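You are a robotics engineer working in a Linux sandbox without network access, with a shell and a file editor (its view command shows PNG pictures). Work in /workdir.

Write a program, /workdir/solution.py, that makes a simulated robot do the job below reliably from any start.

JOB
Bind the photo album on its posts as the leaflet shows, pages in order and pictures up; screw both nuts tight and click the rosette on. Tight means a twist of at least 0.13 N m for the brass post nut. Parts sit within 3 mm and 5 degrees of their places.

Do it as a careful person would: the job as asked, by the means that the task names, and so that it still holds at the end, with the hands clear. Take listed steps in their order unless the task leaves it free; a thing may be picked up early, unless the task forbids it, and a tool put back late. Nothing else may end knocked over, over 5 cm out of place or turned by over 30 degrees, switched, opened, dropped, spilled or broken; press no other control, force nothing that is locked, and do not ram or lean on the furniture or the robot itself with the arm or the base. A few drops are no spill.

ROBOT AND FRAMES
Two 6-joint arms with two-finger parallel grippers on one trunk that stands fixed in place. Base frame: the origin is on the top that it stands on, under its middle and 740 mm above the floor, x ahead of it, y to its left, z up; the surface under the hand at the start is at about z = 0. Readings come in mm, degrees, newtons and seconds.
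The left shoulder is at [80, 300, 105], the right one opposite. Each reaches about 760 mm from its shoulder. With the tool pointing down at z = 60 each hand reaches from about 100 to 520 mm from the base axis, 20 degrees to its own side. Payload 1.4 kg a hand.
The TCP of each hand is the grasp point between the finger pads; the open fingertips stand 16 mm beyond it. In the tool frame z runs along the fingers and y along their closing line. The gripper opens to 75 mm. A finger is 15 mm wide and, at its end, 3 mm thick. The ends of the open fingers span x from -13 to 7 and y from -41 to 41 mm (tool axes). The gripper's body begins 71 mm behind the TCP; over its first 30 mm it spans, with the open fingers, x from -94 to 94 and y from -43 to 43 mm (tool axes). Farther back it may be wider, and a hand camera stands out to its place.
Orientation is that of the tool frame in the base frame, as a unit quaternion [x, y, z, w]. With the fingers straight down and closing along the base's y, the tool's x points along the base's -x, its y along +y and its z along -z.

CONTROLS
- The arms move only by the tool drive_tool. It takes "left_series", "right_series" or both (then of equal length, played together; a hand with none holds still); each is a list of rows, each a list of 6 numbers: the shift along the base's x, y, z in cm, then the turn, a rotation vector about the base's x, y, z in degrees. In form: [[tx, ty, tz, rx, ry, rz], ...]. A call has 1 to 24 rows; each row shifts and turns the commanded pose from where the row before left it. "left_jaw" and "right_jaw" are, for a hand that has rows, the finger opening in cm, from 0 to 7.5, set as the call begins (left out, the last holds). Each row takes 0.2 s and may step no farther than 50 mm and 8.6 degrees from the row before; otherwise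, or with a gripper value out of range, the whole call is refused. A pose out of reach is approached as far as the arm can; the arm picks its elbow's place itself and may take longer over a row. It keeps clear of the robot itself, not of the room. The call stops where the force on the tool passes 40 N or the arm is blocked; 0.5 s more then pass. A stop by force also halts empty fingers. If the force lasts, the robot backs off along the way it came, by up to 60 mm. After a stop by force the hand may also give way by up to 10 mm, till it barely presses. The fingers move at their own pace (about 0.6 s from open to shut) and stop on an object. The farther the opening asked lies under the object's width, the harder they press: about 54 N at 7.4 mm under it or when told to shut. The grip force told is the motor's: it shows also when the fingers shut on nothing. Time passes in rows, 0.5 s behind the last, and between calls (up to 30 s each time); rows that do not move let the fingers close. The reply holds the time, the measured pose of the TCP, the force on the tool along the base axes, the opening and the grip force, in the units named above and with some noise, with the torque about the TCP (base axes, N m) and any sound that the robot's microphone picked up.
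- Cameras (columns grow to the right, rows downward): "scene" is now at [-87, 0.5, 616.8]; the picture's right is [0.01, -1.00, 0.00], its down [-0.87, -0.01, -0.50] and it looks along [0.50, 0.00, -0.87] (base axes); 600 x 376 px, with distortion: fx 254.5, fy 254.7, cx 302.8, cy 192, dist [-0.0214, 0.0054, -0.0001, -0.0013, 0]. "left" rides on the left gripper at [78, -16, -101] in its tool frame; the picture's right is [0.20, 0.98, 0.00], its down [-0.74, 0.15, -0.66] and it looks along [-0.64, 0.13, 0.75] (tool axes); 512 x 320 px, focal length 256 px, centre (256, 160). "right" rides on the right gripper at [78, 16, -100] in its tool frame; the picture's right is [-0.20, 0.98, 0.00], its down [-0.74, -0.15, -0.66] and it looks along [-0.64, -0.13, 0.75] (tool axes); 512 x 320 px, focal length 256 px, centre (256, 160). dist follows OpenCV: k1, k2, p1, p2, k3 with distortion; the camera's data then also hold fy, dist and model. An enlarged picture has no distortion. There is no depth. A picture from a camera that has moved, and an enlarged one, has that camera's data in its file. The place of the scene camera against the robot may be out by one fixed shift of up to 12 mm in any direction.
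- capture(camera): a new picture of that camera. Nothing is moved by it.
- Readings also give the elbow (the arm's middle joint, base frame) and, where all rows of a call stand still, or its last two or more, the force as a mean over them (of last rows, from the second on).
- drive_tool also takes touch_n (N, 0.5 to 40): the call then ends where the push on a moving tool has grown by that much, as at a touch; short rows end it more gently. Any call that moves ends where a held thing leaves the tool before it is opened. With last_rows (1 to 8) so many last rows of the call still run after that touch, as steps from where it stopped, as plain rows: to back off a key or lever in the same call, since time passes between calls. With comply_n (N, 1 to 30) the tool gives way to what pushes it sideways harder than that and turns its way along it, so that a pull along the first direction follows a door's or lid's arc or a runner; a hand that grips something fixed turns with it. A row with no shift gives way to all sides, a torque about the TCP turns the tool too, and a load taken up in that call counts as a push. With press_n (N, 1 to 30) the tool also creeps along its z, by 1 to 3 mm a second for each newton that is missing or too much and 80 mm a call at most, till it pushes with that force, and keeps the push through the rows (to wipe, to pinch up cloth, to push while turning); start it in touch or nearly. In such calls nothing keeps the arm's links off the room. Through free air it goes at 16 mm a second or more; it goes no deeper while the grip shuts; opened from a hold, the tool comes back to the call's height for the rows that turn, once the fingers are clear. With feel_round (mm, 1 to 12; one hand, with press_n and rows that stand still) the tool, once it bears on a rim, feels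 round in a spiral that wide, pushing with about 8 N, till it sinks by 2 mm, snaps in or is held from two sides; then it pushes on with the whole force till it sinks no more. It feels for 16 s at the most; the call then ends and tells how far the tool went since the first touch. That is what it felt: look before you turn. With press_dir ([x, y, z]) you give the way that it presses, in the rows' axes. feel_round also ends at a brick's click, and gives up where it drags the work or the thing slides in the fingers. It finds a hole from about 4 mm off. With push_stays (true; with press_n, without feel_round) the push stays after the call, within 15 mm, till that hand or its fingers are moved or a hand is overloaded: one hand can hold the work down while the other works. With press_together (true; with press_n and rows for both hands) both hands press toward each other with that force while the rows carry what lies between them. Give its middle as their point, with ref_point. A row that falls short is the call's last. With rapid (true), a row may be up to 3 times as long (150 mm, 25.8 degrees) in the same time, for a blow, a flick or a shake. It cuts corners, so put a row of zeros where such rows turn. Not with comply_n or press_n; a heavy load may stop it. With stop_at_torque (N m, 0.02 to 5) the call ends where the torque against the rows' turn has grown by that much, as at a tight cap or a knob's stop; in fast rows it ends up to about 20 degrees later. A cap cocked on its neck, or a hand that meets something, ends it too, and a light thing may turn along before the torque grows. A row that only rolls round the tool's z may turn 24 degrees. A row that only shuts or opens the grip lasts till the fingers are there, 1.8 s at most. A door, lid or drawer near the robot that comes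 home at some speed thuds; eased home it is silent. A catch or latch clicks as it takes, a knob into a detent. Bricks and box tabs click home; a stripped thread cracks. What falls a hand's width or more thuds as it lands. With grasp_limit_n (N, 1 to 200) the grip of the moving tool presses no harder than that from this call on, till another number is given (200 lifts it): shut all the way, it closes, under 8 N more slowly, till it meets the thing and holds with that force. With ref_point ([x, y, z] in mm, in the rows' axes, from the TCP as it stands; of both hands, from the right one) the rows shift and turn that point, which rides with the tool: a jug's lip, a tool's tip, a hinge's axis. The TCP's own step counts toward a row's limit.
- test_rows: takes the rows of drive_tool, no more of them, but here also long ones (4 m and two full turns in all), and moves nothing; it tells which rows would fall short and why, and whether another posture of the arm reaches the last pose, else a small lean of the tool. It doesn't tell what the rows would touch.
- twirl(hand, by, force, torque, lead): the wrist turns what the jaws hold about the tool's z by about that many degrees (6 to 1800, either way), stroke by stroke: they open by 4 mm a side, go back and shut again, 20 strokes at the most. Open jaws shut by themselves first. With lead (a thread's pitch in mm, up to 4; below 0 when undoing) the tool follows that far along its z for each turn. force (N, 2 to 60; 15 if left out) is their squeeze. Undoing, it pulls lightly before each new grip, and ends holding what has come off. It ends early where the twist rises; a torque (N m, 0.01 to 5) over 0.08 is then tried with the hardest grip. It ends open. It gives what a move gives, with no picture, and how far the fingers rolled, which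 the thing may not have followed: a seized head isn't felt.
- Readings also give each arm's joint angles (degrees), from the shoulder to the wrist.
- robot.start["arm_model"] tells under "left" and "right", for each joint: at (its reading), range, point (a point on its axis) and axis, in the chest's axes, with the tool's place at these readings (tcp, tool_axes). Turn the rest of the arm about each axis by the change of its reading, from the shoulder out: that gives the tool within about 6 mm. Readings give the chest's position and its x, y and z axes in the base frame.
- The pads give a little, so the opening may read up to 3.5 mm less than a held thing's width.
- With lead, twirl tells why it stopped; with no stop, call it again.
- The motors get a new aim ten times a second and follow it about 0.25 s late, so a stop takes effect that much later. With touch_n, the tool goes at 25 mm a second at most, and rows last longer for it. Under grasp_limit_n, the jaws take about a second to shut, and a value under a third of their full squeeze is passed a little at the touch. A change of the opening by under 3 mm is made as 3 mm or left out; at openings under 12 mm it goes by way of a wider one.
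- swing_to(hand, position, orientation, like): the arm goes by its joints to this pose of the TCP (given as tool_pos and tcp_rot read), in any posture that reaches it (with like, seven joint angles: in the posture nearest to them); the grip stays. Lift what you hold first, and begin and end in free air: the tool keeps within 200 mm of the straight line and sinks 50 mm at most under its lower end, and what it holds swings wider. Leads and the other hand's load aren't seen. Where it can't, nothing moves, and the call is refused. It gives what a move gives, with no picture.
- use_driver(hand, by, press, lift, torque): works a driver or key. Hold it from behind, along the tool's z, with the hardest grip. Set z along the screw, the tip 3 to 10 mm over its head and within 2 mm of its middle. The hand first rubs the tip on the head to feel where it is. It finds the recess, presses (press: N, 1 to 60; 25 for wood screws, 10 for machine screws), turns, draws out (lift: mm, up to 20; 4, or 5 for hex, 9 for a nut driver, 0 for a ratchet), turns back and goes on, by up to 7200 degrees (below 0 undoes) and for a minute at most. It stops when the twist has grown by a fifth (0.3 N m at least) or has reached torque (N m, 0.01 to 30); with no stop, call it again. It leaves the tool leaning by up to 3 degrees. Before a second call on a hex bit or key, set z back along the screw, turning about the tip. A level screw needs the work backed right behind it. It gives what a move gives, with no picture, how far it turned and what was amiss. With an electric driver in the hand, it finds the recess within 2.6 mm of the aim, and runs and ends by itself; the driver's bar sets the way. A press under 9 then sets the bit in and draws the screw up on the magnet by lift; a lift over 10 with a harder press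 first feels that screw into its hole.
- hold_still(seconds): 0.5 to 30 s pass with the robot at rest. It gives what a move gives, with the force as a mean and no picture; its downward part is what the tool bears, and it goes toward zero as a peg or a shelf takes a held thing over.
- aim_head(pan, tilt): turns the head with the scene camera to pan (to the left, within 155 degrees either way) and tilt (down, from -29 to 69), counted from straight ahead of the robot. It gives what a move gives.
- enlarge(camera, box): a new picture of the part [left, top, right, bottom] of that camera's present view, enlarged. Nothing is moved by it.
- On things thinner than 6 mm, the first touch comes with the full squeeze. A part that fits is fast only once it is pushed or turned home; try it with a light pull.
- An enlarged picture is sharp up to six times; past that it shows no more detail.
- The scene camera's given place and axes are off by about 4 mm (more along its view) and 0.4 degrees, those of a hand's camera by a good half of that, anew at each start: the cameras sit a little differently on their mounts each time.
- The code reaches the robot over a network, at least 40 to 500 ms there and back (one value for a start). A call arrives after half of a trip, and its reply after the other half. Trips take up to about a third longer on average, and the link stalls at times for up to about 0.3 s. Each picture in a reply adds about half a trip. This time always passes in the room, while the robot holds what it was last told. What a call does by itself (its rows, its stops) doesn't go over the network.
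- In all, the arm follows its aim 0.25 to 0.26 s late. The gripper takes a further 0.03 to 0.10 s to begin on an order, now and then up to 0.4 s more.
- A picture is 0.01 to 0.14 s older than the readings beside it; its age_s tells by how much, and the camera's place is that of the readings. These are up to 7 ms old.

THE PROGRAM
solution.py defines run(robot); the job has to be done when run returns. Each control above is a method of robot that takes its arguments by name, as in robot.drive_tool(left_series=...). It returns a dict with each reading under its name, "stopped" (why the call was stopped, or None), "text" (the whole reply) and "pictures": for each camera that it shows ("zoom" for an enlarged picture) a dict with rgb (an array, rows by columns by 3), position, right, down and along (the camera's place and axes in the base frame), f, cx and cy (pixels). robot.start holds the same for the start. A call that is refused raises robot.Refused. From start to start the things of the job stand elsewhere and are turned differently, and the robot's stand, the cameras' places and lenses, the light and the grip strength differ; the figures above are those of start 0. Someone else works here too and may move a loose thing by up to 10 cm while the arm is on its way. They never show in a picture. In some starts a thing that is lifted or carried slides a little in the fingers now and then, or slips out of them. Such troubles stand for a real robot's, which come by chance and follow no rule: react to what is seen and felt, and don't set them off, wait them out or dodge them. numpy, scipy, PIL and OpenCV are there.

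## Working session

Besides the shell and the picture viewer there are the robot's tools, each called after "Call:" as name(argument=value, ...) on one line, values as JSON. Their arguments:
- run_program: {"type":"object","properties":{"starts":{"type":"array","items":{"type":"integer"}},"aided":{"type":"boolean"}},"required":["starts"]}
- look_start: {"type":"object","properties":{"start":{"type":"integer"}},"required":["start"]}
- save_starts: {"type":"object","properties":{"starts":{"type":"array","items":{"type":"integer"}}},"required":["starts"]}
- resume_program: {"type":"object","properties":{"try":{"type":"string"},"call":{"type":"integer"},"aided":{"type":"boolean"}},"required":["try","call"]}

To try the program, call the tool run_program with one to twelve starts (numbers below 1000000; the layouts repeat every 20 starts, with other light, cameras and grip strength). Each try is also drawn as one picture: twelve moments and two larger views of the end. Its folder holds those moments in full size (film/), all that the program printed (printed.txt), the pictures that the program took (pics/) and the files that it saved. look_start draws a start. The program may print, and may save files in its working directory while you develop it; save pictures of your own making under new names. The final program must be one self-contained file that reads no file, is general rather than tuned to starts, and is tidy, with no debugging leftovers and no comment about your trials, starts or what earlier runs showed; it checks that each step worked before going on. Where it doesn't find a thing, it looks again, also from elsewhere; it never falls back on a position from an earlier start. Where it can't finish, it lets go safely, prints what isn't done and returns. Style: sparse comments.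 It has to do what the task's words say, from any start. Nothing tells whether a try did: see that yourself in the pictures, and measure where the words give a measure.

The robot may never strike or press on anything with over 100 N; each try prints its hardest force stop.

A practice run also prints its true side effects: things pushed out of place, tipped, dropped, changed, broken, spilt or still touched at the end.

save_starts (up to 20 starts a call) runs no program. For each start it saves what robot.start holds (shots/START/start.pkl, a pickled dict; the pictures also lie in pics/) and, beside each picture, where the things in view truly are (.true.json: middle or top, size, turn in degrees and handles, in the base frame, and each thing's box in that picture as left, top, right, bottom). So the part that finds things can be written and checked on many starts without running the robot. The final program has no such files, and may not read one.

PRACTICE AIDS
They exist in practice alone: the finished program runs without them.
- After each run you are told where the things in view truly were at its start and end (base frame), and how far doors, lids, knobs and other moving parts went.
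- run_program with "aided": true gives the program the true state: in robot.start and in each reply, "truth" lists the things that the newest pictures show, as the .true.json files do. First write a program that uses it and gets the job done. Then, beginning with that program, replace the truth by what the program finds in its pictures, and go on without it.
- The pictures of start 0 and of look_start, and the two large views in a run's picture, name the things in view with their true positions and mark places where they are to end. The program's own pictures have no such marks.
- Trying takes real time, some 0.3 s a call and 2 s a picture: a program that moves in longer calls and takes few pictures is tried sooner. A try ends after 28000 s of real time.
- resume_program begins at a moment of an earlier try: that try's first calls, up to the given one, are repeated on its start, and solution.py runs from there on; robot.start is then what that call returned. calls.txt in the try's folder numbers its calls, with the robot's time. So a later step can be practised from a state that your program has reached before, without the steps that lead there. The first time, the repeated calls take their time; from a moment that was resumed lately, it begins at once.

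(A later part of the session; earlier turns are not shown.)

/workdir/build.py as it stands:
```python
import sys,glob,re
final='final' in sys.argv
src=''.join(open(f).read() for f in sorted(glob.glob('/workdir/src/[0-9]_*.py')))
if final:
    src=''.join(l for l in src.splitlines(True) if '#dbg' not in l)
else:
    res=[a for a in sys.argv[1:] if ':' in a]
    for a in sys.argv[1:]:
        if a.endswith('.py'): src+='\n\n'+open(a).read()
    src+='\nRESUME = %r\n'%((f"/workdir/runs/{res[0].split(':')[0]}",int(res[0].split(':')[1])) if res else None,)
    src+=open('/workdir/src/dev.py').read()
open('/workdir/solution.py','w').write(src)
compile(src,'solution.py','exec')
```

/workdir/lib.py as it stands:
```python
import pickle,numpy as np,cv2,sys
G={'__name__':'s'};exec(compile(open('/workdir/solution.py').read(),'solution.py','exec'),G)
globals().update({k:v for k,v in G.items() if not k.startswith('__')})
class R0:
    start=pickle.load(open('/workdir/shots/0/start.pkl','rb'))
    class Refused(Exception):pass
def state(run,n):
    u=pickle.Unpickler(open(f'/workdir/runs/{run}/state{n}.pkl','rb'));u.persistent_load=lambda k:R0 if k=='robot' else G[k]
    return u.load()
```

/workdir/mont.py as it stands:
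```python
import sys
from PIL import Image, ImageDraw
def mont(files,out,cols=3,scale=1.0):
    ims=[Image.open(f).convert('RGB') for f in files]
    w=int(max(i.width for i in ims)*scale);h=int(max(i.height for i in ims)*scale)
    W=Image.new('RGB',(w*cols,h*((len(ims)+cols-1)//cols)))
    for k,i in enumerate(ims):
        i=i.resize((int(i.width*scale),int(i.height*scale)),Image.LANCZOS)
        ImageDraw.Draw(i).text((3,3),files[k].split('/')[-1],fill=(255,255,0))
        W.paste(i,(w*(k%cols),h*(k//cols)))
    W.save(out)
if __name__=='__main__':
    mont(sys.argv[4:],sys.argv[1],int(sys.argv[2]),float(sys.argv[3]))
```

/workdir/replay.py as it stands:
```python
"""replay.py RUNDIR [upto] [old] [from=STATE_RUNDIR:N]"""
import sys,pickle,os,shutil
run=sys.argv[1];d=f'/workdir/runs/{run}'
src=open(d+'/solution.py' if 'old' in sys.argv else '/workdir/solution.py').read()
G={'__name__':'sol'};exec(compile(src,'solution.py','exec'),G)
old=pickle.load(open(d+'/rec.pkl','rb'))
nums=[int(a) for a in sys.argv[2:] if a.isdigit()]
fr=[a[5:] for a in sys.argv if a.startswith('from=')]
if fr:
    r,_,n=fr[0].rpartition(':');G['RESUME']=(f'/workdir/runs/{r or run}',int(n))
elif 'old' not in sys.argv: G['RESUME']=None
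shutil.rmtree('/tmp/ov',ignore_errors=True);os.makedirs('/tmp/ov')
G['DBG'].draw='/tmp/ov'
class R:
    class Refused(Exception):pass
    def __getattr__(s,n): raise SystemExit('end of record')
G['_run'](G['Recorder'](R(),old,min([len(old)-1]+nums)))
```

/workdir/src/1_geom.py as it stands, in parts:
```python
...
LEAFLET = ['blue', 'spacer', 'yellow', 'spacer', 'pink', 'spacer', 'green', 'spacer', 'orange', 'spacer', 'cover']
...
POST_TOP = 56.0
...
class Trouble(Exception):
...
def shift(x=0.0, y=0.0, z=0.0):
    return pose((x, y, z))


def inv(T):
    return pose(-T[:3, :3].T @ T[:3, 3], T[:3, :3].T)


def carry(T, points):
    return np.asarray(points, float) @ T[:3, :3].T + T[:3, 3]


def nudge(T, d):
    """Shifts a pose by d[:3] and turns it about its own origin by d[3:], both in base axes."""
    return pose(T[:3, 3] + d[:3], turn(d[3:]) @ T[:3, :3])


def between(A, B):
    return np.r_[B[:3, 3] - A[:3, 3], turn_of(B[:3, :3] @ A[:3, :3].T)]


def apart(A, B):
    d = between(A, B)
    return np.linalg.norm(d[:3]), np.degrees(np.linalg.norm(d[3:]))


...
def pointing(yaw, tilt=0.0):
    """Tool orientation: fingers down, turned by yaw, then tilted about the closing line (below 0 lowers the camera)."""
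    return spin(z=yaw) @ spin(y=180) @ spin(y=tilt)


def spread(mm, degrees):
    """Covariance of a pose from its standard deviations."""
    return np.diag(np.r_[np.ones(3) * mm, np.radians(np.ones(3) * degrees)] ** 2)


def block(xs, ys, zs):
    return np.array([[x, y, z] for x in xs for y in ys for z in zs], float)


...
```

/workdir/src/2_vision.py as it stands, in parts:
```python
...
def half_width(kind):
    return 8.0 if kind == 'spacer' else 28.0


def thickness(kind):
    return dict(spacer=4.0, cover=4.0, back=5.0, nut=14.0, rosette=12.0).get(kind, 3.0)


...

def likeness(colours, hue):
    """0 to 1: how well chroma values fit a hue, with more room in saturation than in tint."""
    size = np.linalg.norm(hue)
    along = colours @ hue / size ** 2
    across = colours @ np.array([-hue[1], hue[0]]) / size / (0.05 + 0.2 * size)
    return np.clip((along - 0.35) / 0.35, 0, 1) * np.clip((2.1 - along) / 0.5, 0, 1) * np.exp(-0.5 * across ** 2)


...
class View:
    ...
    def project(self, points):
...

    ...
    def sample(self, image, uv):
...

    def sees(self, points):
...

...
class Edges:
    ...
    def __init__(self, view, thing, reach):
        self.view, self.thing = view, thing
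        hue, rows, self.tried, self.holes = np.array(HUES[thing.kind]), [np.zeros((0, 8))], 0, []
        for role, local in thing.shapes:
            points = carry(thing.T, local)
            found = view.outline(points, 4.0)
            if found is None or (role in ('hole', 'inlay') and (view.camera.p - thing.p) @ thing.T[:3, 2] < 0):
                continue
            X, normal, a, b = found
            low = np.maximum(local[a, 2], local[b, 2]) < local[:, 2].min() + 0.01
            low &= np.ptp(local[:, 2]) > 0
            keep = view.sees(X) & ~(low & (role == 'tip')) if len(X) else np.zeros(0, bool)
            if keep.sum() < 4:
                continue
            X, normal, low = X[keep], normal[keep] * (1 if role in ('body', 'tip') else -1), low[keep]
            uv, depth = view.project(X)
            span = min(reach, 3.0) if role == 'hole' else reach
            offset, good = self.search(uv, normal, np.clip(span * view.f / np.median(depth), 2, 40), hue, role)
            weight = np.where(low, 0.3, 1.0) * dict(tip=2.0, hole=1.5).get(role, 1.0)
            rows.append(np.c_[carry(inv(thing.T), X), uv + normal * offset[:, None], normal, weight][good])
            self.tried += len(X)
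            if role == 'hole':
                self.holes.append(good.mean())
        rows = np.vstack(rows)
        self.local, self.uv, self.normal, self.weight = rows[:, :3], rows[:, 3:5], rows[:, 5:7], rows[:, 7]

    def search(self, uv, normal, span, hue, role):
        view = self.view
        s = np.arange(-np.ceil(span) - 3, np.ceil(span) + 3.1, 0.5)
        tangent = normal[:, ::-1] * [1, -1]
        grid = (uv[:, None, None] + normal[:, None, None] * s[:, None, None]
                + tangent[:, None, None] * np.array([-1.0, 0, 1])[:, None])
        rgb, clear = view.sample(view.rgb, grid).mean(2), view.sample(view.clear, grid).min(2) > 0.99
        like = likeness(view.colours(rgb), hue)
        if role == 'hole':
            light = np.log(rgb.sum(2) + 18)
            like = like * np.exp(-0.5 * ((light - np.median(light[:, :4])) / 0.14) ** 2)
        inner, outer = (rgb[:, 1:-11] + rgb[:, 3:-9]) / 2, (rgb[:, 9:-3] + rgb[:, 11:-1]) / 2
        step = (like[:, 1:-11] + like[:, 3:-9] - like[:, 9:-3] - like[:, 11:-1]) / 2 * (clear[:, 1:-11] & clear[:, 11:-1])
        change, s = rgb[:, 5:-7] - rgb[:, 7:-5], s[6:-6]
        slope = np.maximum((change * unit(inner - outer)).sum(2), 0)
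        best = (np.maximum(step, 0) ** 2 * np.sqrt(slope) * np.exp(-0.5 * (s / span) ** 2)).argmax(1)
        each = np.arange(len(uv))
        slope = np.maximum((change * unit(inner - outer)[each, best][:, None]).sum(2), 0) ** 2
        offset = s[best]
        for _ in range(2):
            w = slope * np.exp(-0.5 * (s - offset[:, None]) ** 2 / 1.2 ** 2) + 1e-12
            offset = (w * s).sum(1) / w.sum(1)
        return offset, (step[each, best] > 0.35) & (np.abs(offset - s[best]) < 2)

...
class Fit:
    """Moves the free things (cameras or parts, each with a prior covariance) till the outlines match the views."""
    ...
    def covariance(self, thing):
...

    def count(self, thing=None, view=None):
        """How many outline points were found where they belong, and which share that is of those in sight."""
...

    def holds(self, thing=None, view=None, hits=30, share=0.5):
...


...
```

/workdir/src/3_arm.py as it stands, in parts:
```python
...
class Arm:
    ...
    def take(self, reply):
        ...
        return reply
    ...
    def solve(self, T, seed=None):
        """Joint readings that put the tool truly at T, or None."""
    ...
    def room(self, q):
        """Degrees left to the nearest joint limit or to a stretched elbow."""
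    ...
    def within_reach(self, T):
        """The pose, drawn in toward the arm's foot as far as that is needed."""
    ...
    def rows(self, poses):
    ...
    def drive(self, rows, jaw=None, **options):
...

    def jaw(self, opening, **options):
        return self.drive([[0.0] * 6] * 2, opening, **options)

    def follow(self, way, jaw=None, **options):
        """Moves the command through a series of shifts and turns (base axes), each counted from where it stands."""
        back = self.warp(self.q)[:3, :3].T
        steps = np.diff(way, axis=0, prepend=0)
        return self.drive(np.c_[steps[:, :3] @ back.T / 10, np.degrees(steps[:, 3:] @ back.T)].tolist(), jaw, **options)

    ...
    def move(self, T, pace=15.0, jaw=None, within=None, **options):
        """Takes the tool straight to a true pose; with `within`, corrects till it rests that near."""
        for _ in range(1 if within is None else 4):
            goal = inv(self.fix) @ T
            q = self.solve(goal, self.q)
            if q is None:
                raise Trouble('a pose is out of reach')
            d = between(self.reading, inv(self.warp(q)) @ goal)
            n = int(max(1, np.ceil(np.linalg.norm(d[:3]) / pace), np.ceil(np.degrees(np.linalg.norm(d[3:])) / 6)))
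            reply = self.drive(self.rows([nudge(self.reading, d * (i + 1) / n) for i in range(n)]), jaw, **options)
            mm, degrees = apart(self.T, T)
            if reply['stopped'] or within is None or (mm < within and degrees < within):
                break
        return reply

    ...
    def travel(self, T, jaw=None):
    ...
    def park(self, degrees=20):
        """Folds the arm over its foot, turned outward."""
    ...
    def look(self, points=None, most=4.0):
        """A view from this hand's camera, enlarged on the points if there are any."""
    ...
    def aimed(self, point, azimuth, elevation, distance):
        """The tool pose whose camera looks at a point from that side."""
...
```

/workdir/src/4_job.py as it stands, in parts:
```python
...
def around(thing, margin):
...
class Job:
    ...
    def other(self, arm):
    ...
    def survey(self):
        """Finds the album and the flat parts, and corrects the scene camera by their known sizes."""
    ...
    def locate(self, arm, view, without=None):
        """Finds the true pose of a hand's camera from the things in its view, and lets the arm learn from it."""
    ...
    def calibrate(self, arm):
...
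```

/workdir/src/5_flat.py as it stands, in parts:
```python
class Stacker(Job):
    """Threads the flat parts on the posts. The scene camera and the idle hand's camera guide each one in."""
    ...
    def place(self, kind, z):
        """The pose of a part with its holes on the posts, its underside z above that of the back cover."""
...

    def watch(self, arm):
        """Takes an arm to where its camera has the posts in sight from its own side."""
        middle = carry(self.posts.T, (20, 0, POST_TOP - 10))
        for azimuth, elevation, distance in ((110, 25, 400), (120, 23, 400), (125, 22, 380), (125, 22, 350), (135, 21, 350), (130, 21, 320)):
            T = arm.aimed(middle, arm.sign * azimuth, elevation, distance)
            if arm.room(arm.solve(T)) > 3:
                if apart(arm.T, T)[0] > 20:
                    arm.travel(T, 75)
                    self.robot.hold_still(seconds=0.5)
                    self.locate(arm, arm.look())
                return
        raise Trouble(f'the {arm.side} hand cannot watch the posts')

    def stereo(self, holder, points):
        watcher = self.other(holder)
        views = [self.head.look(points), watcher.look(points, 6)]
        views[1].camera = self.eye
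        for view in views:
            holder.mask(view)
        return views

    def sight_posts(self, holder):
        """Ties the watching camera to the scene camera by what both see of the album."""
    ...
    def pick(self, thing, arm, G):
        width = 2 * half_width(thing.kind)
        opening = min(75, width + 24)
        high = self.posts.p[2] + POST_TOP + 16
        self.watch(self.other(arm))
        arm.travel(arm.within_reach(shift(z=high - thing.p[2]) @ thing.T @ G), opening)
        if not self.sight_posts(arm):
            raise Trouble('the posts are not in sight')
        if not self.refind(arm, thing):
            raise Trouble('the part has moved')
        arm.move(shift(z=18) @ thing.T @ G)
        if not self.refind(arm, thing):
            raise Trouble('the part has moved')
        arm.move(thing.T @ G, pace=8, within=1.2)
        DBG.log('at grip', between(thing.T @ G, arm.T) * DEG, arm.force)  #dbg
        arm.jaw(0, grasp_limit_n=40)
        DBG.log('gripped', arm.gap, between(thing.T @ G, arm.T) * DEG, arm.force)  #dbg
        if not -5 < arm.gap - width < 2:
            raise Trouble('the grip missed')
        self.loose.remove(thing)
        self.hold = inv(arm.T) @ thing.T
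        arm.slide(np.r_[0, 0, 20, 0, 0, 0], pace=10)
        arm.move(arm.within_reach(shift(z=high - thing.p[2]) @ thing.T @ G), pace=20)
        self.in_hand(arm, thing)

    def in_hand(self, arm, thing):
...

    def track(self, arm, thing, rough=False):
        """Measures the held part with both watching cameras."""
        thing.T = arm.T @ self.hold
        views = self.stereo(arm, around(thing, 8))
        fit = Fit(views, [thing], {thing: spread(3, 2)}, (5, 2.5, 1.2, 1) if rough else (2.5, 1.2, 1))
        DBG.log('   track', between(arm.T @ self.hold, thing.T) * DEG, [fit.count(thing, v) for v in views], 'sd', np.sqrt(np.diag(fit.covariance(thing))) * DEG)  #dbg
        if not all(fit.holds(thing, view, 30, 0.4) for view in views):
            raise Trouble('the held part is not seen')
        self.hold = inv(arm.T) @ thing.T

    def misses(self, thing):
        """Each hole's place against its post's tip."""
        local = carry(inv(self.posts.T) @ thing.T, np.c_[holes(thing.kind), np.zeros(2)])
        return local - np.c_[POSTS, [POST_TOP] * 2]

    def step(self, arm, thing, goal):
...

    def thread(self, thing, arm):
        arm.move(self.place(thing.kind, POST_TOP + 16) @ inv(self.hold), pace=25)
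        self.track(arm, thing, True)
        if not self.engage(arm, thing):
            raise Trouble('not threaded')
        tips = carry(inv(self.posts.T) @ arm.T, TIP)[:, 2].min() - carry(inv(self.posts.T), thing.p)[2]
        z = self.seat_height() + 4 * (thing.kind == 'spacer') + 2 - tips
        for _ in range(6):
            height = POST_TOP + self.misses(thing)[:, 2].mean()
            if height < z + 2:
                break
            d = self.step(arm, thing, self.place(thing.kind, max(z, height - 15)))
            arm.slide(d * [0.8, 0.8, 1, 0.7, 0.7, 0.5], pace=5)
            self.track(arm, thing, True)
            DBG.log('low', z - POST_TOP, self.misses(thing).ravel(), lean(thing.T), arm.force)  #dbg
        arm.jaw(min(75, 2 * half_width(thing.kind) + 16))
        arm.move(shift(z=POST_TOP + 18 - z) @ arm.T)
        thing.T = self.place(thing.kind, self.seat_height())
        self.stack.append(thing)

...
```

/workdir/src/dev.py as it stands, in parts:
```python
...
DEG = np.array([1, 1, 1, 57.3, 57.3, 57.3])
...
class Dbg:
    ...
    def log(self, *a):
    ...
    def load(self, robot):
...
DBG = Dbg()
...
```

Call:
run_program(starts=[0,18,10])

```text
start 0: the program ran to its end; ended at 467 s after 452 calls; force stops 0; side effects: album front is still touched; picture: runs/015_start0/film.png
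truly, at the start (base frame, mm): blue album page middle [341.0, 282.0, 23.0], turned -90.0 degrees; brown spacer strip middle [255.0, -108.0, 21.0], turned -90.0 degrees; yellow album page middle [515.0, -108.0, 23.0], turned -90.0 degrees; brown spacer strip middle [305.0, -108.0, 21.0], turned -90.0 degrees; pink album page middle [515.0, 282.0, 23.0], turned -90.0 degrees; brown spacer strip middle [355.0, -108.0, 21.0], turned -90.0 degrees; green album page middle [254.0, 282.0, 23.0], turned -90.0 degrees; brown spacer strip middle [455.0, 87.0, 21.0], turned -90.0 degrees; orange album page middle [428.0, -108.0, 23.0], turned -90.0 degrees; brown spacer strip middle [505.0, 87.0, 21.0], turned -90.0 degrees; teal front cover middle [428.0, 282.0, 24.0], turned -90.0 degrees; brass post nut middle [187.0, 244.0, 10.0], turned -90.0 degrees; brass post nut middle [143.0, 143.0, 7.0], turned 139.0 degrees; red rosette stud middle [239.0, 66.0, 15.0], turned -153.0 degrees; letter e block middle [418.0, -282.0, 21.0], turned -93.0 degrees; heart block middle [344.0, -282.0, 21.0], turned -89.0 degrees
truly, at the end (base frame, mm): blue album page middle [350.0, 88.0, 17.0], turned -90.0 degrees; yellow album page middle [350.0, 88.0, 24.0], turned -90.0 degrees; pink album page middle [350.0, 87.0, 31.0], turned -90.0 degrees; brown spacer strip middle [370.0, 87.0, 33.0], turned -90.0 degrees; green album page middle [349.0, 88.0, 38.0], turned -90.0 degrees; orange album page middle [350.0, 87.0, 45.0], turned -90.0 degrees; brown spacer strip middle [370.0, 87.0, 47.0], turned -90.0 degrees; teal front cover middle [350.0, 85.0, 88.0], turned -91.0 degrees; brass post nut middle [187.0, 244.0, 10.0], turned -90.0 degrees; brass post nut middle [143.0, 143.0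, 7.0], turned 139.0 degrees; red rosette stud middle [239.0, 66.0, 15.0], turned -153.0 degrees; teal back cover middle [350.0, 87.0, 37.0], turned -90.0 degrees; grey project board middle [380.0, 87.0, 10.0], turned -90.0 degrees; letter k block middle [270.0, -282.0, 21.0], turned -85.0 degrees; heart block middle [344.0, -282.0, 21.0], turned -89.0 degrees; letter e block middle [418.0, -282.0, 21.0], turned -93.0 degrees
^^^^^^^^^^^^^^^
  File "solution.py", line 950, in track
    raise Trouble('the held part is not seen')
<run_path>.Trouble: the held part is not seen
 real 559s

start 18: the program ran to its end; ended at 130 s after 94 calls; force stops 0; side effects: none; picture: runs/015_start18/film.png
truly, at the start (base frame, mm): blue album page middle [341.0, 382.0, 23.0], turned -90.0 degrees; brown spacer strip middle [255.0, -8.0, 21.0], turned -90.0 degrees; yellow album page middle [515.0, -8.0, 23.0], turned -90.0 degrees; brown spacer strip middle [305.0, -8.0, 21.0], turned -90.0 degrees; pink album page middle [515.0, 382.0, 23.0], turned -90.0 degrees; brown spacer strip middle [355.0, -8.0, 21.0], turned -90.0 degrees; green album page middle [254.0, 382.0, 23.0], turned -90.0 degrees; brown spacer strip middle [455.0, 187.0, 21.0], turned -90.0 degrees; orange album page middle [428.0, -8.0, 23.0], turned -90.0 degrees; brown spacer strip middle [505.0, 187.0, 21.0], turned -90.0 degrees; teal front cover middle [428.0, 382.0, 24.0], turned -90.0 degrees; brass post nut middle [150.0, 266.0, 7.0], turned -58.0 degrees; brass post nut middle [156.0, -12.0, 7.0], turned 51.0 degrees; letter w block middle [418.0, -257.0, 21.0], turned -91.0 degrees; letter t block middle [344.0, -257.0, 21.0], turned -87.0 degrees; letter n block middle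 [492.0, -257.0, 21.0], turned -95.0 degrees
truly, at the end (base frame, mm): blue album page middle [350.0, 186.0, 18.0], turned -90.0 degrees; brown spacer strip middle [255.0, -8.0, 21.0], turned -90.0 degrees; yellow album page middle [515.0, -8.0, 23.0], turned -90.0 degrees; brown spacer strip middle [305.0, -8.0, 21.0], turned -90.0 degrees; pink album page middle [515.0, 382.0, 23.0], turned -90.0 degrees; brown spacer strip middle [355.0, -8.0, 21.0], turned -90.0 degrees; green album page middle [254.0, 382.0, 23.0], turned -90.0 degrees; brown spacer strip middle [455.0, 187.0, 21.0], turned -90.0 degrees; orange album page middle [428.0, -8.0, 23.0], turned -90.0 degrees; brown spacer strip middle [505.0, 187.0, 21.0], turned -90.0 degrees; teal front cover middle [428.0, 382.0, 24.0], turned -90.0 degrees; brass post nut middle [150.0, 266.0, 7.0], turned -58.0 degrees; brass post nut middle [156.0, -12.0, 7.0], turned 51.0 degrees; red rosette stud middle [123.0, 377.0, 6.0], turned -69.0 degrees; teal back cover middle [350.0, 187.0, 37.0], turned -90.0 degrees; grey project board middle [380.0, 187.0, 10.0], turned -90.0 degrees
ne 653, in sweep
    raise Trouble(f'the {self.side} arm does not get where it should')
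<run_path>.Trouble: the left arm does not get where it should
 real 110s

start 10: the program ran to its end; ended at 72 s after 82 calls; force stops 0; side effects: album blue page is still touched; picture: runs/015_start10/film.png
truly, at the start (base frame, mm): blue album page middle [341.0, 482.0, 23.0], turned -90.0 degrees; brown spacer strip middle [255.0, 92.0, 21.0], turned -90.0 degrees; yellow album page middle [515.0, 92.0, 23.0], turned -90.0 degrees; brown spacer strip middle [305.0, 92.0, 21.0], turned -90.0 degrees; pink album page middle [515.0, 482.0, 23.0], turned -90.0 degrees; brown spacer strip middle [355.0, 92.0, 21.0], turned -90.0 degrees; green album page middle [254.0, 482.0, 23.0], turned -90.0 degrees; brown spacer strip middle [455.0, 287.0, 21.0], turned -90.0 degrees; orange album page middle [428.0, 92.0, 23.0], turned -90.0 degrees; brown spacer strip middle [505.0, 287.0, 21.0], turned -90.0 degrees; teal front cover middle [428.0, 482.0, 24.0], turned -90.0 degrees; brass post nut middle [74.0, 446.0, 7.0], turned -21.0 degrees; brass post nut middle [298.0, 345.0, 16.0], turned -178.0 degrees; red rosette stud middle [291.0, 289.0, 15.0], turned 30.0 degrees; iron chase middle [350.0, -317.0, 17.0], turned -90.0 degrees; green project board middle [380.0, -317.0, 9.0], turned -90.0 degrees
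truly, at the end (base frame, mm): blue album page middle [350.0, 285.0, 71.0], turned -90.0 degrees; brown spacer strip middle [255.0, 92.0, 21.0], turned -90.0 degrees; yellow album page middle [515.0, 92.0, 23.0], turned -90.0 degrees; brown spacer strip middle [305.0, 92.0, 21.0], turned -90.0 degrees; pink album page middle [515.0, 482.0, 23.0], turned -90.0 degrees; brown spacer strip middle [355.0, 92.0, 21.0], turned -90.0 degrees; green album page middle [254.0, 482.0, 23.0], turned -90.0 degrees; brown spacer strip middle [455.0, 287.0, 21.0], turned -90.0 degrees; orange album page middle [428.0, 92.0, 23.0], turned -90.0 degrees; brown spacer strip middle [505.0, 287.0, 21.0], turned -90.0 degrees; teal front cover middle [428.0, 482.0, 24.0], turned -90.0 degrees; brass post nut middle [74.0, 446.0, 7.0], turned -21.0 degrees; brass post nut middle [298.0, 345.0, 16.0], turned -178.0 degrees; red rosette stud middle [291.0, 289.0, 15.0], turned 30.0 degrees; teal back cover middle [350.0, 287.0, 37.0], turned -90.0 degrees; grey project board middle [380.0, 287.0, 10.0], turned -90.0 degrees
~~~^^^^^^^^^^^^
  File "solution.py", line 950, in track
    raise Trouble('the held part is not seen')
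<run_path>.Trouble: the held part is not seen
 real 69s
```

```bash
cd /workdir; for r in runs/015_*; do echo $r; grep -E 'grips|Trouble|reply|SAVED' $r/log.txt | cut -c1-170; done
```

```text
runs/015_start0
[45 71s] SAVED 45
[45 71s] grips blue [('left', (-90, 0, 0, 9.0))]
[88 115s] SAVED 88
[88 115s] grips spacer [('right', (90, -20, 0, 9.0))]
[122 150s] SAVED 122
[122 150s] grips yellow [('right', (90, -20, 0, 9.0))]
[159 186s] SAVED 159
[159 186s] grips spacer [('right', (90, -20, 0, 9.0))]
[205 227s] SAVED 205
[205 227s] grips pink [('left', (-90, 0, 0, 5.1))]
[253 272s] SAVED 253
[253 272s] grips spacer [('right', (90, -20, 0, 9.0))]
[294 310s] SAVED 294
[294 310s] grips green [('left', (-90, 0, 0, 9.0))]
[334 348s] SAVED 334
[334 348s] grips spacer [('left', (-90, -10, 0, 9.0))]
[367 378s] SAVED 367
[367 378s] grips orange [('right', (90, -20, 0, 9.0))]
[400 413s] SAVED 400
[400 413s] grips spacer [('left', (-90, -28, 0, 9.0))]
[437 449s] SAVED 437
[437 449s] grips cover [('left', (-90, 0, 0, 9.0))]
    raise Trouble('the held part is not seen')
<run_path>.Trouble: the held part is not seen
runs/015_start10
[38 47s] SAVED 38
[38 47s] grips blue [('left', (90, 0, 0, 9.0))]
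    raise Trouble('the held part is not seen')
<run_path>.Trouble: the held part is not seen
runs/015_start18
[45 74s] SAVED 45
[45 74s] grips blue [('left', (-90, 0, 0, 9.0))]
[91 125s] SAVED 91
[91 125s] grips spacer [('left', (-90, 0, 0, 9.0))]
[92 127s]    reply left None {'left hand out of reach, approached as far as the arm can': 'row 3 (row 3: the arm would meet the other arm; short by 8.0 mm and 0.0 degrees
[93 128s]    reply left None {'left hand out of reach, approached as far as the arm can': 'row 1 (row 1: the arm would meet the other arm; short by 16.0 mm and 0.0 degree
[94 130s]    reply left None {'left hand out of reach, approached as far as the arm can': 'row 1 (row 1: the arm would meet the other arm; short by 17.0 mm and 0.0 degree
    raise Trouble(f'the {self.side} arm does not get where it should')
<run_path>.Trouble: the left arm does not get where it should
```

```bash
cd /workdir && grep -B4 Traceback runs/015_start0/log.txt | cut -c1-200;  grep -B7 Traceback runs/015_start10/log.txt | cut -c1-200; python3 replay.py 015_start0 from=437 >/dev/null 2>&1; cp /tmp/ov/0451.png /tmp/a.png; cp /tmp/ov/0452.png /tmp/b.png;  python3 replay.py 015_start10 from=38 >/dev/null 2>&1; python3 mont.py /tmp/m.png 2 0.6 /tmp/a.png /tmp/b.png /tmp/ov/0081.png /tmp/ov/0082.png
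```

```text
[445 458s] at grip [ 0.25  0.08 -0.12  0.26  0.05 -0.26] [ 0.5 -1.1  1.3]
[446 461s] gripped 55.2 [-0.75 -0.14 -0.47  0.17  0.13 -0.1 ] [1.1 0.2 2.9]
[449 463s] in hand [-1.35  0.18  2.55  1.17 -0.69  0.17] (159, 0.76) 55.2
[452 466s]    track [-0.71 -1.87 -1.81 -0.98 -0.16 -0.5 ] [(179, 0.79), (61, 0.21)] sd [0.33 0.16 0.38 0.23 0.27 0.19]
Traceback (most recent call last):
[73 69s]    track [-0.34  0.08 -0.04  0.12  0.07  0.02] [(219, 0.92), (238, 0.76)] sd [0.11 0.21 0.14 0.06 0.19 0.08]
[73 69s] miss [-1.84  0.39 -1.36 -2.11  0.39 -1.34] 0.19 [3.  0.9 2.4]
[76 70s]    track [ 0.47  0.43 -0.07 -0.05 -0.22  0.02] [(218, 0.92), (242, 0.77)] sd [0.11 0.2  0.13 0.06 0.18 0.08]
[76 70s] miss [1.79 0.5  1.51 1.64 0.5  1.58] 0.43 [-3.2  0.5 -0.7]
[79 71s]    track [ 0.2   0.36 -0.08  0.11 -0.02  0.07] [(218, 0.92), (240, 0.76)] sd [0.11 0.19 0.13 0.06 0.19 0.08]
[79 71s] miss [ 1.24 -1.05  1.7   1.68 -1.05  1.67] 0.12 [-2.1  0.1 -1.1]
[82 72s]    track [-0.58 -1.63 -0.12 -0.13 -0.03 -0.25] [(46, 0.19), (246, 0.76)] sd [0.11 0.21 0.13 0.06 0.19 0.08]
Traceback (most recent call last):
```

View /tmp/m.png

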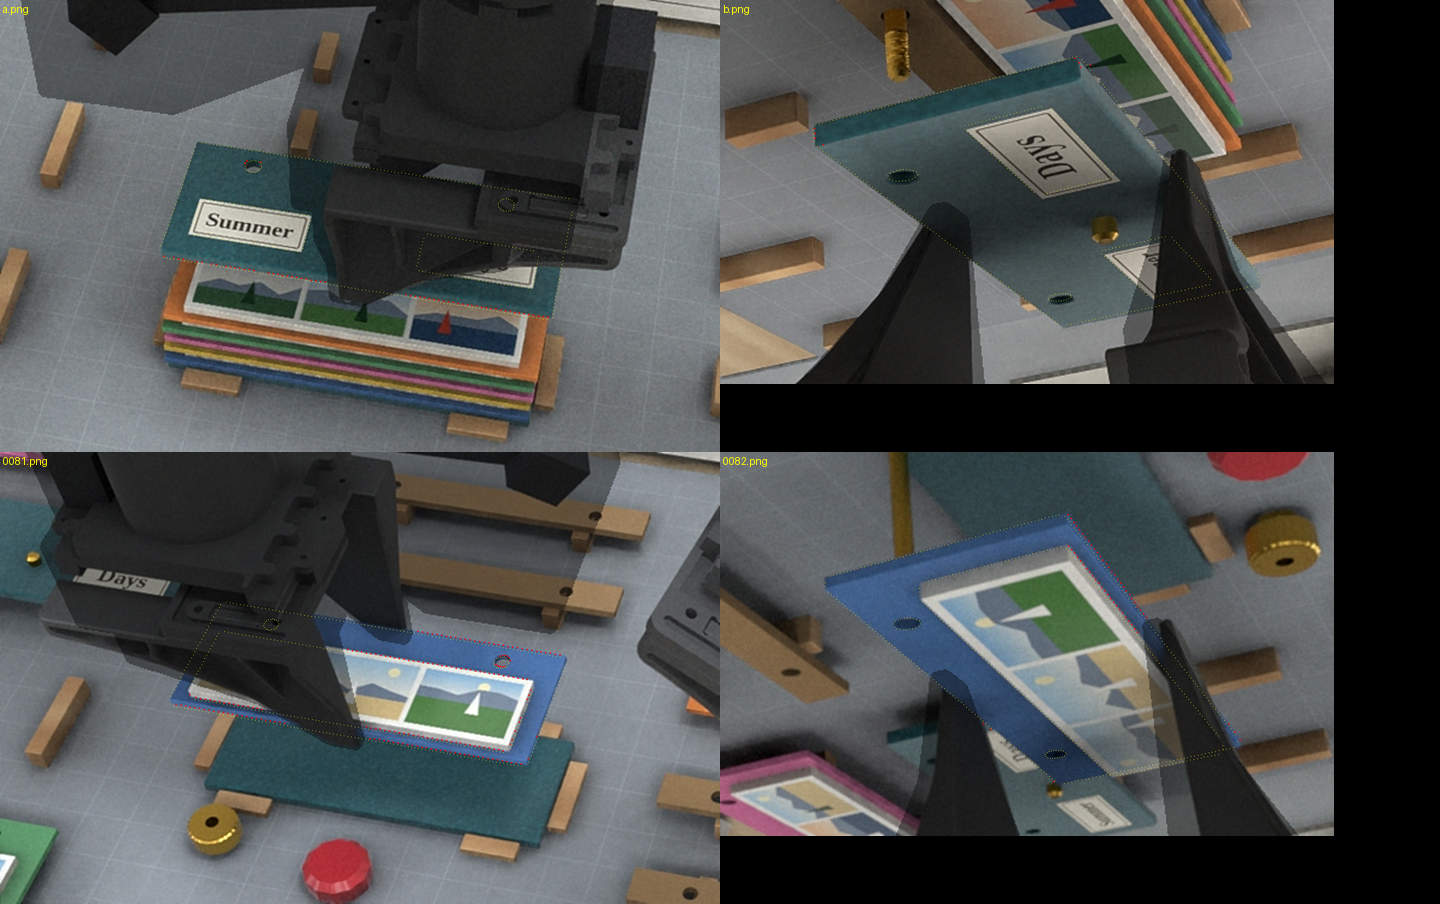

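```bash
cd /workdir && python3 - <<'E'
s=open('/workdir/src/2_vision.py').read()
s=s.replace('''def likeness(colours, hue):''','''def likeness(colours, hue, pale=1.0):''').replace("np.clip((along - 0.35) / 0.35, 0, 1)","np.clip((along / pale - 0.35) / 0.35, 0, 1)")
s=s.replace("""        for role, local in thing.shapes:
            points = carry(thing.T, local)
            found""","""        self.pale = self.sheen(hue) if thing.kind in LEAFLET + ['back'] else 1.0
        for role, local in thing.shapes:
            points = carry(thing.T, local)
            found""")
s=s.replace("like = likeness(view.colours(rgb), hue)\n        if role == 'hole'","like = likeness(view.colours(rgb), hue, self.pale)\n        if role == 'hole'")
s=s.replace("    def search(self, uv",'''    def sheen(self, hue):
        """How much of its saturation a flat part's top keeps; seen at a slant it pales."""
        w = half_width(self.thing.kind)
        X = carry(self.thing.T, block((w - 12, w - 8, w - 4), np.linspace(-70, 70, 15), (thickness(self.thing.kind),)))
        X = X[self.view.sees(X)]
        if len(X) < 6:
            return 1.0
        colours = self.view.colours(self.view.sample(self.view.rgb, self.view.project(X)[0]))
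        return float(np.clip(np.percentile(colours @ hue, 35) / (hue @ hue), 0.3, 1))

    def search(self, uv''')
open('/workdir/src/2_vision.py','w').write(s)

s=open('/workdir/src/3_arm.py').read()
s=s.replace("steps = np.diff(way, axis=0, prepend=0)","steps = np.diff(np.vstack([way, way[-1], way[-1]]), axis=0, prepend=0)")
s=s.replace("reply = self.drive(self.rows([nudge(self.reading, d * (i + 1) / n) for i in range(n)]), jaw, **options)","reply = self.drive(self.rows([nudge(self.reading, d * min(1, (i + 1) / n)) for i in range(n + 1)]), jaw, **options)")
open('/workdir/src/3_arm.py','w').write(s)

s=open('/workdir/src/5_flat.py').read()
a=s.index("    def watch(self");b=s.index("    def stereo(self")
s=s[:a]+'''    def lookout(self, arm):
        """A pose from which an arm's camera has the posts in sight from its own side."""
        middle = carry(self.posts.T, (20, 0, POST_TOP - 10))
        for azimuth, elevation, distance in ((110, 25, 400), (120, 23, 400), (125, 22, 380), (125, 22, 350), (135, 21, 350), (130, 21, 320)):
            T = arm.aimed(middle, arm.sign * azimuth, elevation, distance)
            if arm.room(arm.solve(T)) > 3:
                return T
        raise Trouble(f'the {arm.side} hand cannot watch the posts')

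    def watch(self, arm):
        T = self.lookout(arm)
        if apart(arm.T, T)[0] > 20:
            arm.travel(T, 75)
            arm.rest()
            self.locate(arm, arm.look())

    def make_way(self, arm, point):
        """Keeps the idle arm clear of work at a point: at its lookout if that is far enough, else folded away."""
        if np.linalg.norm((self.lookout(arm)[:3, 3] - point)[:2]) > 300:
            self.watch(arm)
        else:
            arm.park()

'''+s[b:]
s=s.replace("""        self.watch(self.other(arm))
        arm.travel(""","""        self.make_way(self.other(arm), thing.p)
        arm.travel(""")
s=s.replace("""        if not self.sight_posts(arm):
            raise Trouble('the posts are not in sight')
        if not self.refind""","""        if not self.refind""")
s=s.replace("""thing.T @ G), pace=20)
        self.in_hand(arm, thing)
""","""thing.T @ G), pace=20)
""")
s=s.replace("""    def thread(self, thing, arm):
""","""    def thread(self, thing, arm):
        arm.move(arm.within_reach(shift(y=150 * arm.sign) @ self.place(thing.kind, POST_TOP + 16) @ inv(self.hold)), pace=30)
        self.watch(self.other(arm))
        self.in_hand(arm, thing)
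        if not self.sight_posts(arm):
            raise Trouble('the posts are not in sight')
""")
a=s.index("    def track(self");b=s.index("    def misses(self")
s=s[:a]+'''    def track(self, arm, thing, rough=False):
        """Measures the held part with both watching cameras."""
        for _ in range(3):
            thing.T = arm.T @ self.hold
            views = self.stereo(arm, around(thing, 8))
            fit = Fit(views, [thing], {thing: spread(3, 2)}, (5, 2.5, 1.2, 1) if rough else (2.5, 1.2, 1))
            DBG.log('   track', between(arm.T @ self.hold, thing.T) * DEG, [fit.count(thing, v) for v in views], 'sd', np.sqrt(np.diag(fit.covariance(thing))) * DEG)  #dbg
            if all(fit.holds(thing, view, 30, 0.4) for view in views):
                self.hold = inv(arm.T) @ thing.T
                return
            arm.rest()
            rough = True
        raise Trouble('the held part is not seen')

'''+s[b:]
open('/workdir/src/5_flat.py','w').write(s)
s=open('/workdir/src/3_arm.py').read()
s=s.replace("    def jaw(self",'''    def rest(self):
        return self.take(self.robot.hold_still(seconds=0.5))

    def jaw(self''')
open('/workdir/src/3_arm.py','w').write(s)
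E
python3 build.py 015_start0:437
```

```text
(no output)
```

Call:
resume_program(try="015_start0", call=437)

```text
start 0: the program ran to its end; ended at 481 s after 30 calls; force stops 0; side effects: none; picture: runs/016_start0/film.png
truly, at the start (base frame, mm): blue album page middle [341.0, 282.0, 23.0], turned -90.0 degrees; brown spacer strip middle [255.0, -108.0, 21.0], turned -90.0 degrees; yellow album page middle [515.0, -108.0, 23.0], turned -90.0 degrees; brown spacer strip middle [305.0, -108.0, 21.0], turned -90.0 degrees; pink album page middle [515.0, 282.0, 23.0], turned -90.0 degrees; brown spacer strip middle [355.0, -108.0, 21.0], turned -90.0 degrees; green album page middle [254.0, 282.0, 23.0], turned -90.0 degrees; brown spacer strip middle [455.0, 87.0, 21.0], turned -90.0 degrees; orange album page middle [428.0, -108.0, 23.0], turned -90.0 degrees; brown spacer strip middle [505.0, 87.0, 21.0], turned -90.0 degrees; teal front cover middle [428.0, 282.0, 24.0], turned -90.0 degrees; brass post nut middle [187.0, 244.0, 10.0], turned -90.0 degrees; brass post nut middle [143.0, 143.0, 7.0], turned 139.0 degrees; red rosette stud middle [239.0, 66.0, 15.0], turned -153.0 degrees; letter e block middle [418.0, -282.0, 21.0], turned -93.0 degrees; heart block middle [344.0, -282.0, 21.0], turned -89.0 degrees
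truly, at the end (base frame, mm): blue album page middle [350.0, 88.0, 17.0], turned -90.0 degrees; yellow album page middle [351.0, 88.0, 24.0], turned -90.0 degrees; brown spacer strip middle [370.0, 87.0, 26.0], turned -90.0 degrees; pink album page middle [350.0, 87.0, 31.0], turned -90.0 degrees; brown spacer strip middle [370.0, 87.0, 33.0], turned -90.0 degrees; green album page middle [350.0, 88.0, 38.0], turned -90.0 degrees; brown spacer strip middle [371.0, 87.0, 40.0], turned -90.0 degrees; orange album page middle [351.0, 87.0, 45.0], turned -90.0 degrees; brown spacer strip middle [371.0, 87.0, 47.0], turned -90.0 degrees; teal front cover middle [351.0, 87.0, 54.0], turned -90.0 degrees; brass post nut middle [187.0, 244.0, 10.0], turned -90.0 degrees; brass post nut middle [143.0, 143.0, 7.0], turned 139.0 degrees; red rosette stud middle [239.0, 66.0, 15.0], turned -153.0 degrees; teal back cover middle [350.0, 87.0, 37.0], turned -90.0 degrees; grey project board middle [380.0, 87.0, 10.0], turned -90.0 degrees; letter k block middle [270.0, -282.0, 21.0], turned -85.0 degrees
 (192, 0.7)] sd [0.09 0.12 0.12 0.08 0.17 0.08]
[465 478s] low -9.44 [ 0.2   0.14 -9.54  0.06  0.14 -9.69] 0.09 [ 1.8 -1.8  0. ]
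[467 481s] SAVED 467
 real 64s
```

```bash
cd /workdir && cut -c1-150 runs/016_start0/log.txt | grep -v cam | tail -22
```

```text
[437 0s] grips cover [('left', (-90, 0, 0, 9.0))]
[439 452s] locate left 0 (0, 0.0)
[439 452s] locate left 4 (9, 0.24)
[439 452s] refind cover [-0.46  0.71 -0.45 -0.04  0.   -0.01] (139, 0.74)
[441 455s] locate left 0 (0, 0.0)
[441 455s] locate left 4 (0, 0.0)
[441 455s] refind cover [ 0.29  0.49  0.77  0.08 -0.01  0.09] (172, 0.71)
[443 458s] at grip [-0.31  0.3   0.49  0.24  0.17 -0.15] [0.1 0.3 1.3]
[444 460s] gripped 55.2 [ 0.29  0.72 -0.12  0.33  0.09 -0.15] [1.2 0.2 0.9]
[448 465s] in hand [-0.36 -0.38  1.97  0.75 -0.73  0.03] (166, 0.79) 55.2
[450 465s] posts [360.02  91.44   9.  ] 0.15 [(23, 0.79), (33, 0.97)] top [-0.02 -0.25 36.56  0.11  0.17 -0.33] [(180, 0.89), (148, 0.79)]
[453 468s]    track [-2.65 -1.79 -0.41 -0.5   0.38 -0.3 ] [(157, 0.68), (229, 0.78)] sd [0.08 0.13 0.08 0.05 0.14 0.07]
[453 468s] miss [-1.3  -1.92 20.65 -0.52 -1.93 19.34] 0.79 [ 0.2  0.8 -0.6]
[456 471s]    track [ 0.89  0.31 -0.53 -0.22 -0.92 -0.03] [(209, 0.93), (204, 0.74)] sd [0.08 0.11 0.1  0.07 0.16 0.07]
[456 471s] miss [-2.24  0.71  1.25 -2.39  0.71  1.05] 0.44 [ 1.7 -1.1  2.1]
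[459 473s]    track [-0.64 -0.71 -0.26  0.08  0.02 -0.2 ] [(206, 0.9), (219, 0.78)] sd [0.08 0.11 0.1  0.07 0.16 0.07]
[459 473s] miss [ 0.17 -0.8  -0.19 -0.05 -0.8   0.47] 0.41 [-0.3 -0.9  0. ]
[462 475s]    track [ 0.23  0.01 -0.42 -0.06  0.09  0.05] [(207, 0.9), (196, 0.72)] sd [0.09 0.11 0.11 0.08 0.16 0.08]
[462 475s] miss [ 0.14  0.27 -5.51 -0.3   0.27 -5.22] 0.43 [ 1.3 -0.8 -1.2]
[465 478s]    track [ 0.14  0.56 -0.08 -0.09 -0.1   0.07] [(172, 0.76), (192, 0.7)] sd [0.09 0.12 0.12 0.08 0.17 0.08]
[465 478s] low -9.44 [ 0.2   0.14 -9.54  0.06  0.14 -9.69] 0.09 [ 1.8 -1.8  0. ]
[467 481s] SAVED 467
```

```bash
cd /workdir; python3 -c "
import json;d=json.load(open('shots/14/pics/000_scene.true.json'));print(str(d)[:900])"; grep -E "==|nut|rosette" /tmp/lay.txt | cut -c1-60 | sed 's/^== \([0-9]*\).*/\n\1:/; s/brass post nut/N/; s/red rosette stud/R/; s/\.0//g' | tr -s ' ' | tr '\n' ' ' | sed 's/ \([0-9]*:\)/\n\1/g'
```

```text
{'time_s': 0.0, 'things': [{'name': 'blue album page', 'centre': [341.0, 332.0, 23.0], 'size': [150.0, 56.0, 7.0], 'yaw': -90.0, 'tilt': 0, 'foot_top_z': [19.0, 26.0], 'box': [178, 173, 231, 190]}, {'name': 'brown spacer strip', 'centre': [255.0, -58.0, 21.0], 'size': [150.0, 16.0, 4.0], 'yaw': -90.0, 'tilt': 0, 'foot_top_z': [19.0, 23.0], 'box': [306, 208, 360, 216]}, {'name': 'yellow album page', 'centre': [515.0, -58.0, 23.0], 'size': [150.0, 56.0, 7.0], 'yaw': -90.0, 'tilt': 0, 'foot_top_z': [19.0, 26.0], 'box': [309, 139, 354, 153]}, {'name': 'brown spacer strip', 'centre': [305.0, -58.0, 21.0], 'size': [150.0, 16.0, 4.0], 'yaw': -90.0, 'tilt': 0, 'foot_top_z': [19.0, 23.0], 'box': [307, 193, 358, 200]}, {'name': 'pink album page', 'centre': [515.0, 332.0, 23.0], 'size': [150.0, 56.0, 7.0], 'yaw': -90.0, 'tilt': 0, 'foot_top_z': [19.0, 26.0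], 'box': [196, 135, 242, 148]}, {'name': '

0:  N [143, 143, 7] 139 0 [0, 14] [  N [187, 244, 10] -90 90 [-3, 23  R [239, 66, 15] -153 0 [9, 21 
1:  N [406, 42, 16] -19 0 [9, 23] [  N [417, 146, 16] 123 0 [9, 23]   R [162, -58, 6] -163 0 [0, 12 
2:  N [136, 124, 7] -26 0 [0, 14] [  N [273, 5, 16] 86 0 [9, 23] []  R [217, 64, 15] 91 0 [9, 21]  
3:  N [217, 35, 16] -146 0 [9, 23]   N [218, -8, 16] 121 0 [9, 23] [  R [132, 161, 6] 73 0 [0, 12]  
4:  N [139, -68, 7] -41 0 [0, 14] [  N [202, -13, 16] 118 0 [9, 23]   R [195, 83, 13] 104 36 [-2, 28. 
5:  N [123, -18, 7] 163 0 [0, 14] [  N [147, 60, 7] 19 0 [0, 14] []  R [236, 22, 15] 78 0 [9, 21]  
6:  N [91, 82, 7] 12 0 [0, 14] []  N [239, 256, 16] 104 0 [9, 23]   R [175, 58, 6] 102 0 [0, 12]  
7:  N [102, 176, 7] 30 0 [0, 14] []  N [233, 161, 16] 57 0 [9, 23] [  R [116, 55, 6] -49 0 [0, 12]  
8:  N [98, 20, 7] 13 0 [0, 14] []  N [235, 187, 16] 126 0 [9, 23]   R [151, 46, 15] -76 0 [9, 21] 
9:  N [162, 134, 16] 23 0 [9, 23] [  N [231, 200, 16] -19 0 [9, 23]   R [365, 198, 15] 31 0 [9, 21] 
10:  N [74, 446, 7] -21 0 [0, 14] []  N [298, 345, 16] -178 0 [9, 23]  R [291, 289, 15] 30 0 [9, 21] 
11:  N [187, -126, 10] 91 90 [-5, 25  N [277, 97, 16] -40 0 [9, 23] [  R [410, 146, 15] -8 0 [9, 21] 
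12:  N [204, -148, 16] -167 0 [9, 23  N [206, -13, 16] 26 0 [9, 23] [  R [192, 183, 12] -130 28 [-3, 2 
13:  N [177, 243, 7] -30 0 [0, 14] [  N [272, 76, 16] 33 0 [9, 23] []  R [75, -105, 6] 173 0 [0, 12] 
14:  N [168, 292, 7] 41 180 [0, 14]   N [250, 234, 16] -1 0 [9, 23] [  R [115, 108, 6] 70 0 [0, 12]  
15:  N [175, 113, 7] 140 0 [0, 14] [  N [286, 99, 16] -144 0 [9, 23]   R [85, -94, 6] 11 0 [0, 12] [ 
16:  N [201, 14, 16] 161 0 [9, 23] [  N [405, 99, 16] 71 0 [9, 23] []  R [82, 62, 6] -62 0 [0, 12] [ 
17:  N [187, -99, 10] -88 90 [-3, 23  N [406, 128, 16] 126 0 [9, 23]   R [144, 162, 6] 116 0 [0, 12] 
18:  N [150, 266, 7] -58 0 [0, 14] [  N [156, -12, 7] 51 0 [0, 14] [] 
19:  N [244, 171, 16] -116 0 [9, 23]  N [490, 120, 16] 123 0 [9, 23]   R [158, -92, 15] -63 0 [9, 21 
```

```bash
cd /workdir && cat > /tmp/e4.py <<'E'
def run(robot):
    job = Stacker(robot)
    job.survey()
    truth = [t for t in robot.start['truth'] if 'nut' in t['name'] or 'rosette' in t['name']]
    if len(truth) < 3: truth.append(dict(name='rosette', centre=[123, 377, 6], tilt=0, yaw=0))
    y = job.back.p[1]
    data = []
    for xs in ((30, 300), (280, 560)):
        for ys in ((y - 420, y - 110), (y - 150, y + 150), (y + 110, y + 420)):
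            v = job.head.look(block(xs, ys, (0, 25))); data.append(('tile', None, v.rgb.astype('u1'), v.f, v.centre, v.camera.T, v.cast))
    L = job.arms[0]
    job.calibrate(L)
    for t in truth:
        p = np.array(t['centre'])
        v = job.head.look(p + block((-30, 30), (-30, 30), (0,))); data.append(('scene', t, v.rgb.astype('u1'), v.f, v.centre, v.camera.T, v.cast))
        az = np.degrees(np.arctan2(p[1] - 300, p[0] - 80))
        L.park(np.clip(az, -100, 100))
        for yaw in (az - 50, az + 40):
            T = shift(p[0], p[1], 75 if p[0] < 270 else 95) @ pointing(yaw, 0)
            try:
                L.travel(L.within_reach(T), 50)
            except Trouble as e:
                DBG.log(e); continue
            L.rest()
            v = L.look(p + block((-30, 30), (-30, 30), (0,))); data.append(('hand', t, v.rgb.astype('u1'), v.f, v.centre, v.camera.T, v.cast))
        L.park(np.clip(az, -100, 100))
    pickle.dump(data, open('data.pkl', 'wb'))
E
python3 build.py /tmp/e4.py
```

```text
(no output)
```

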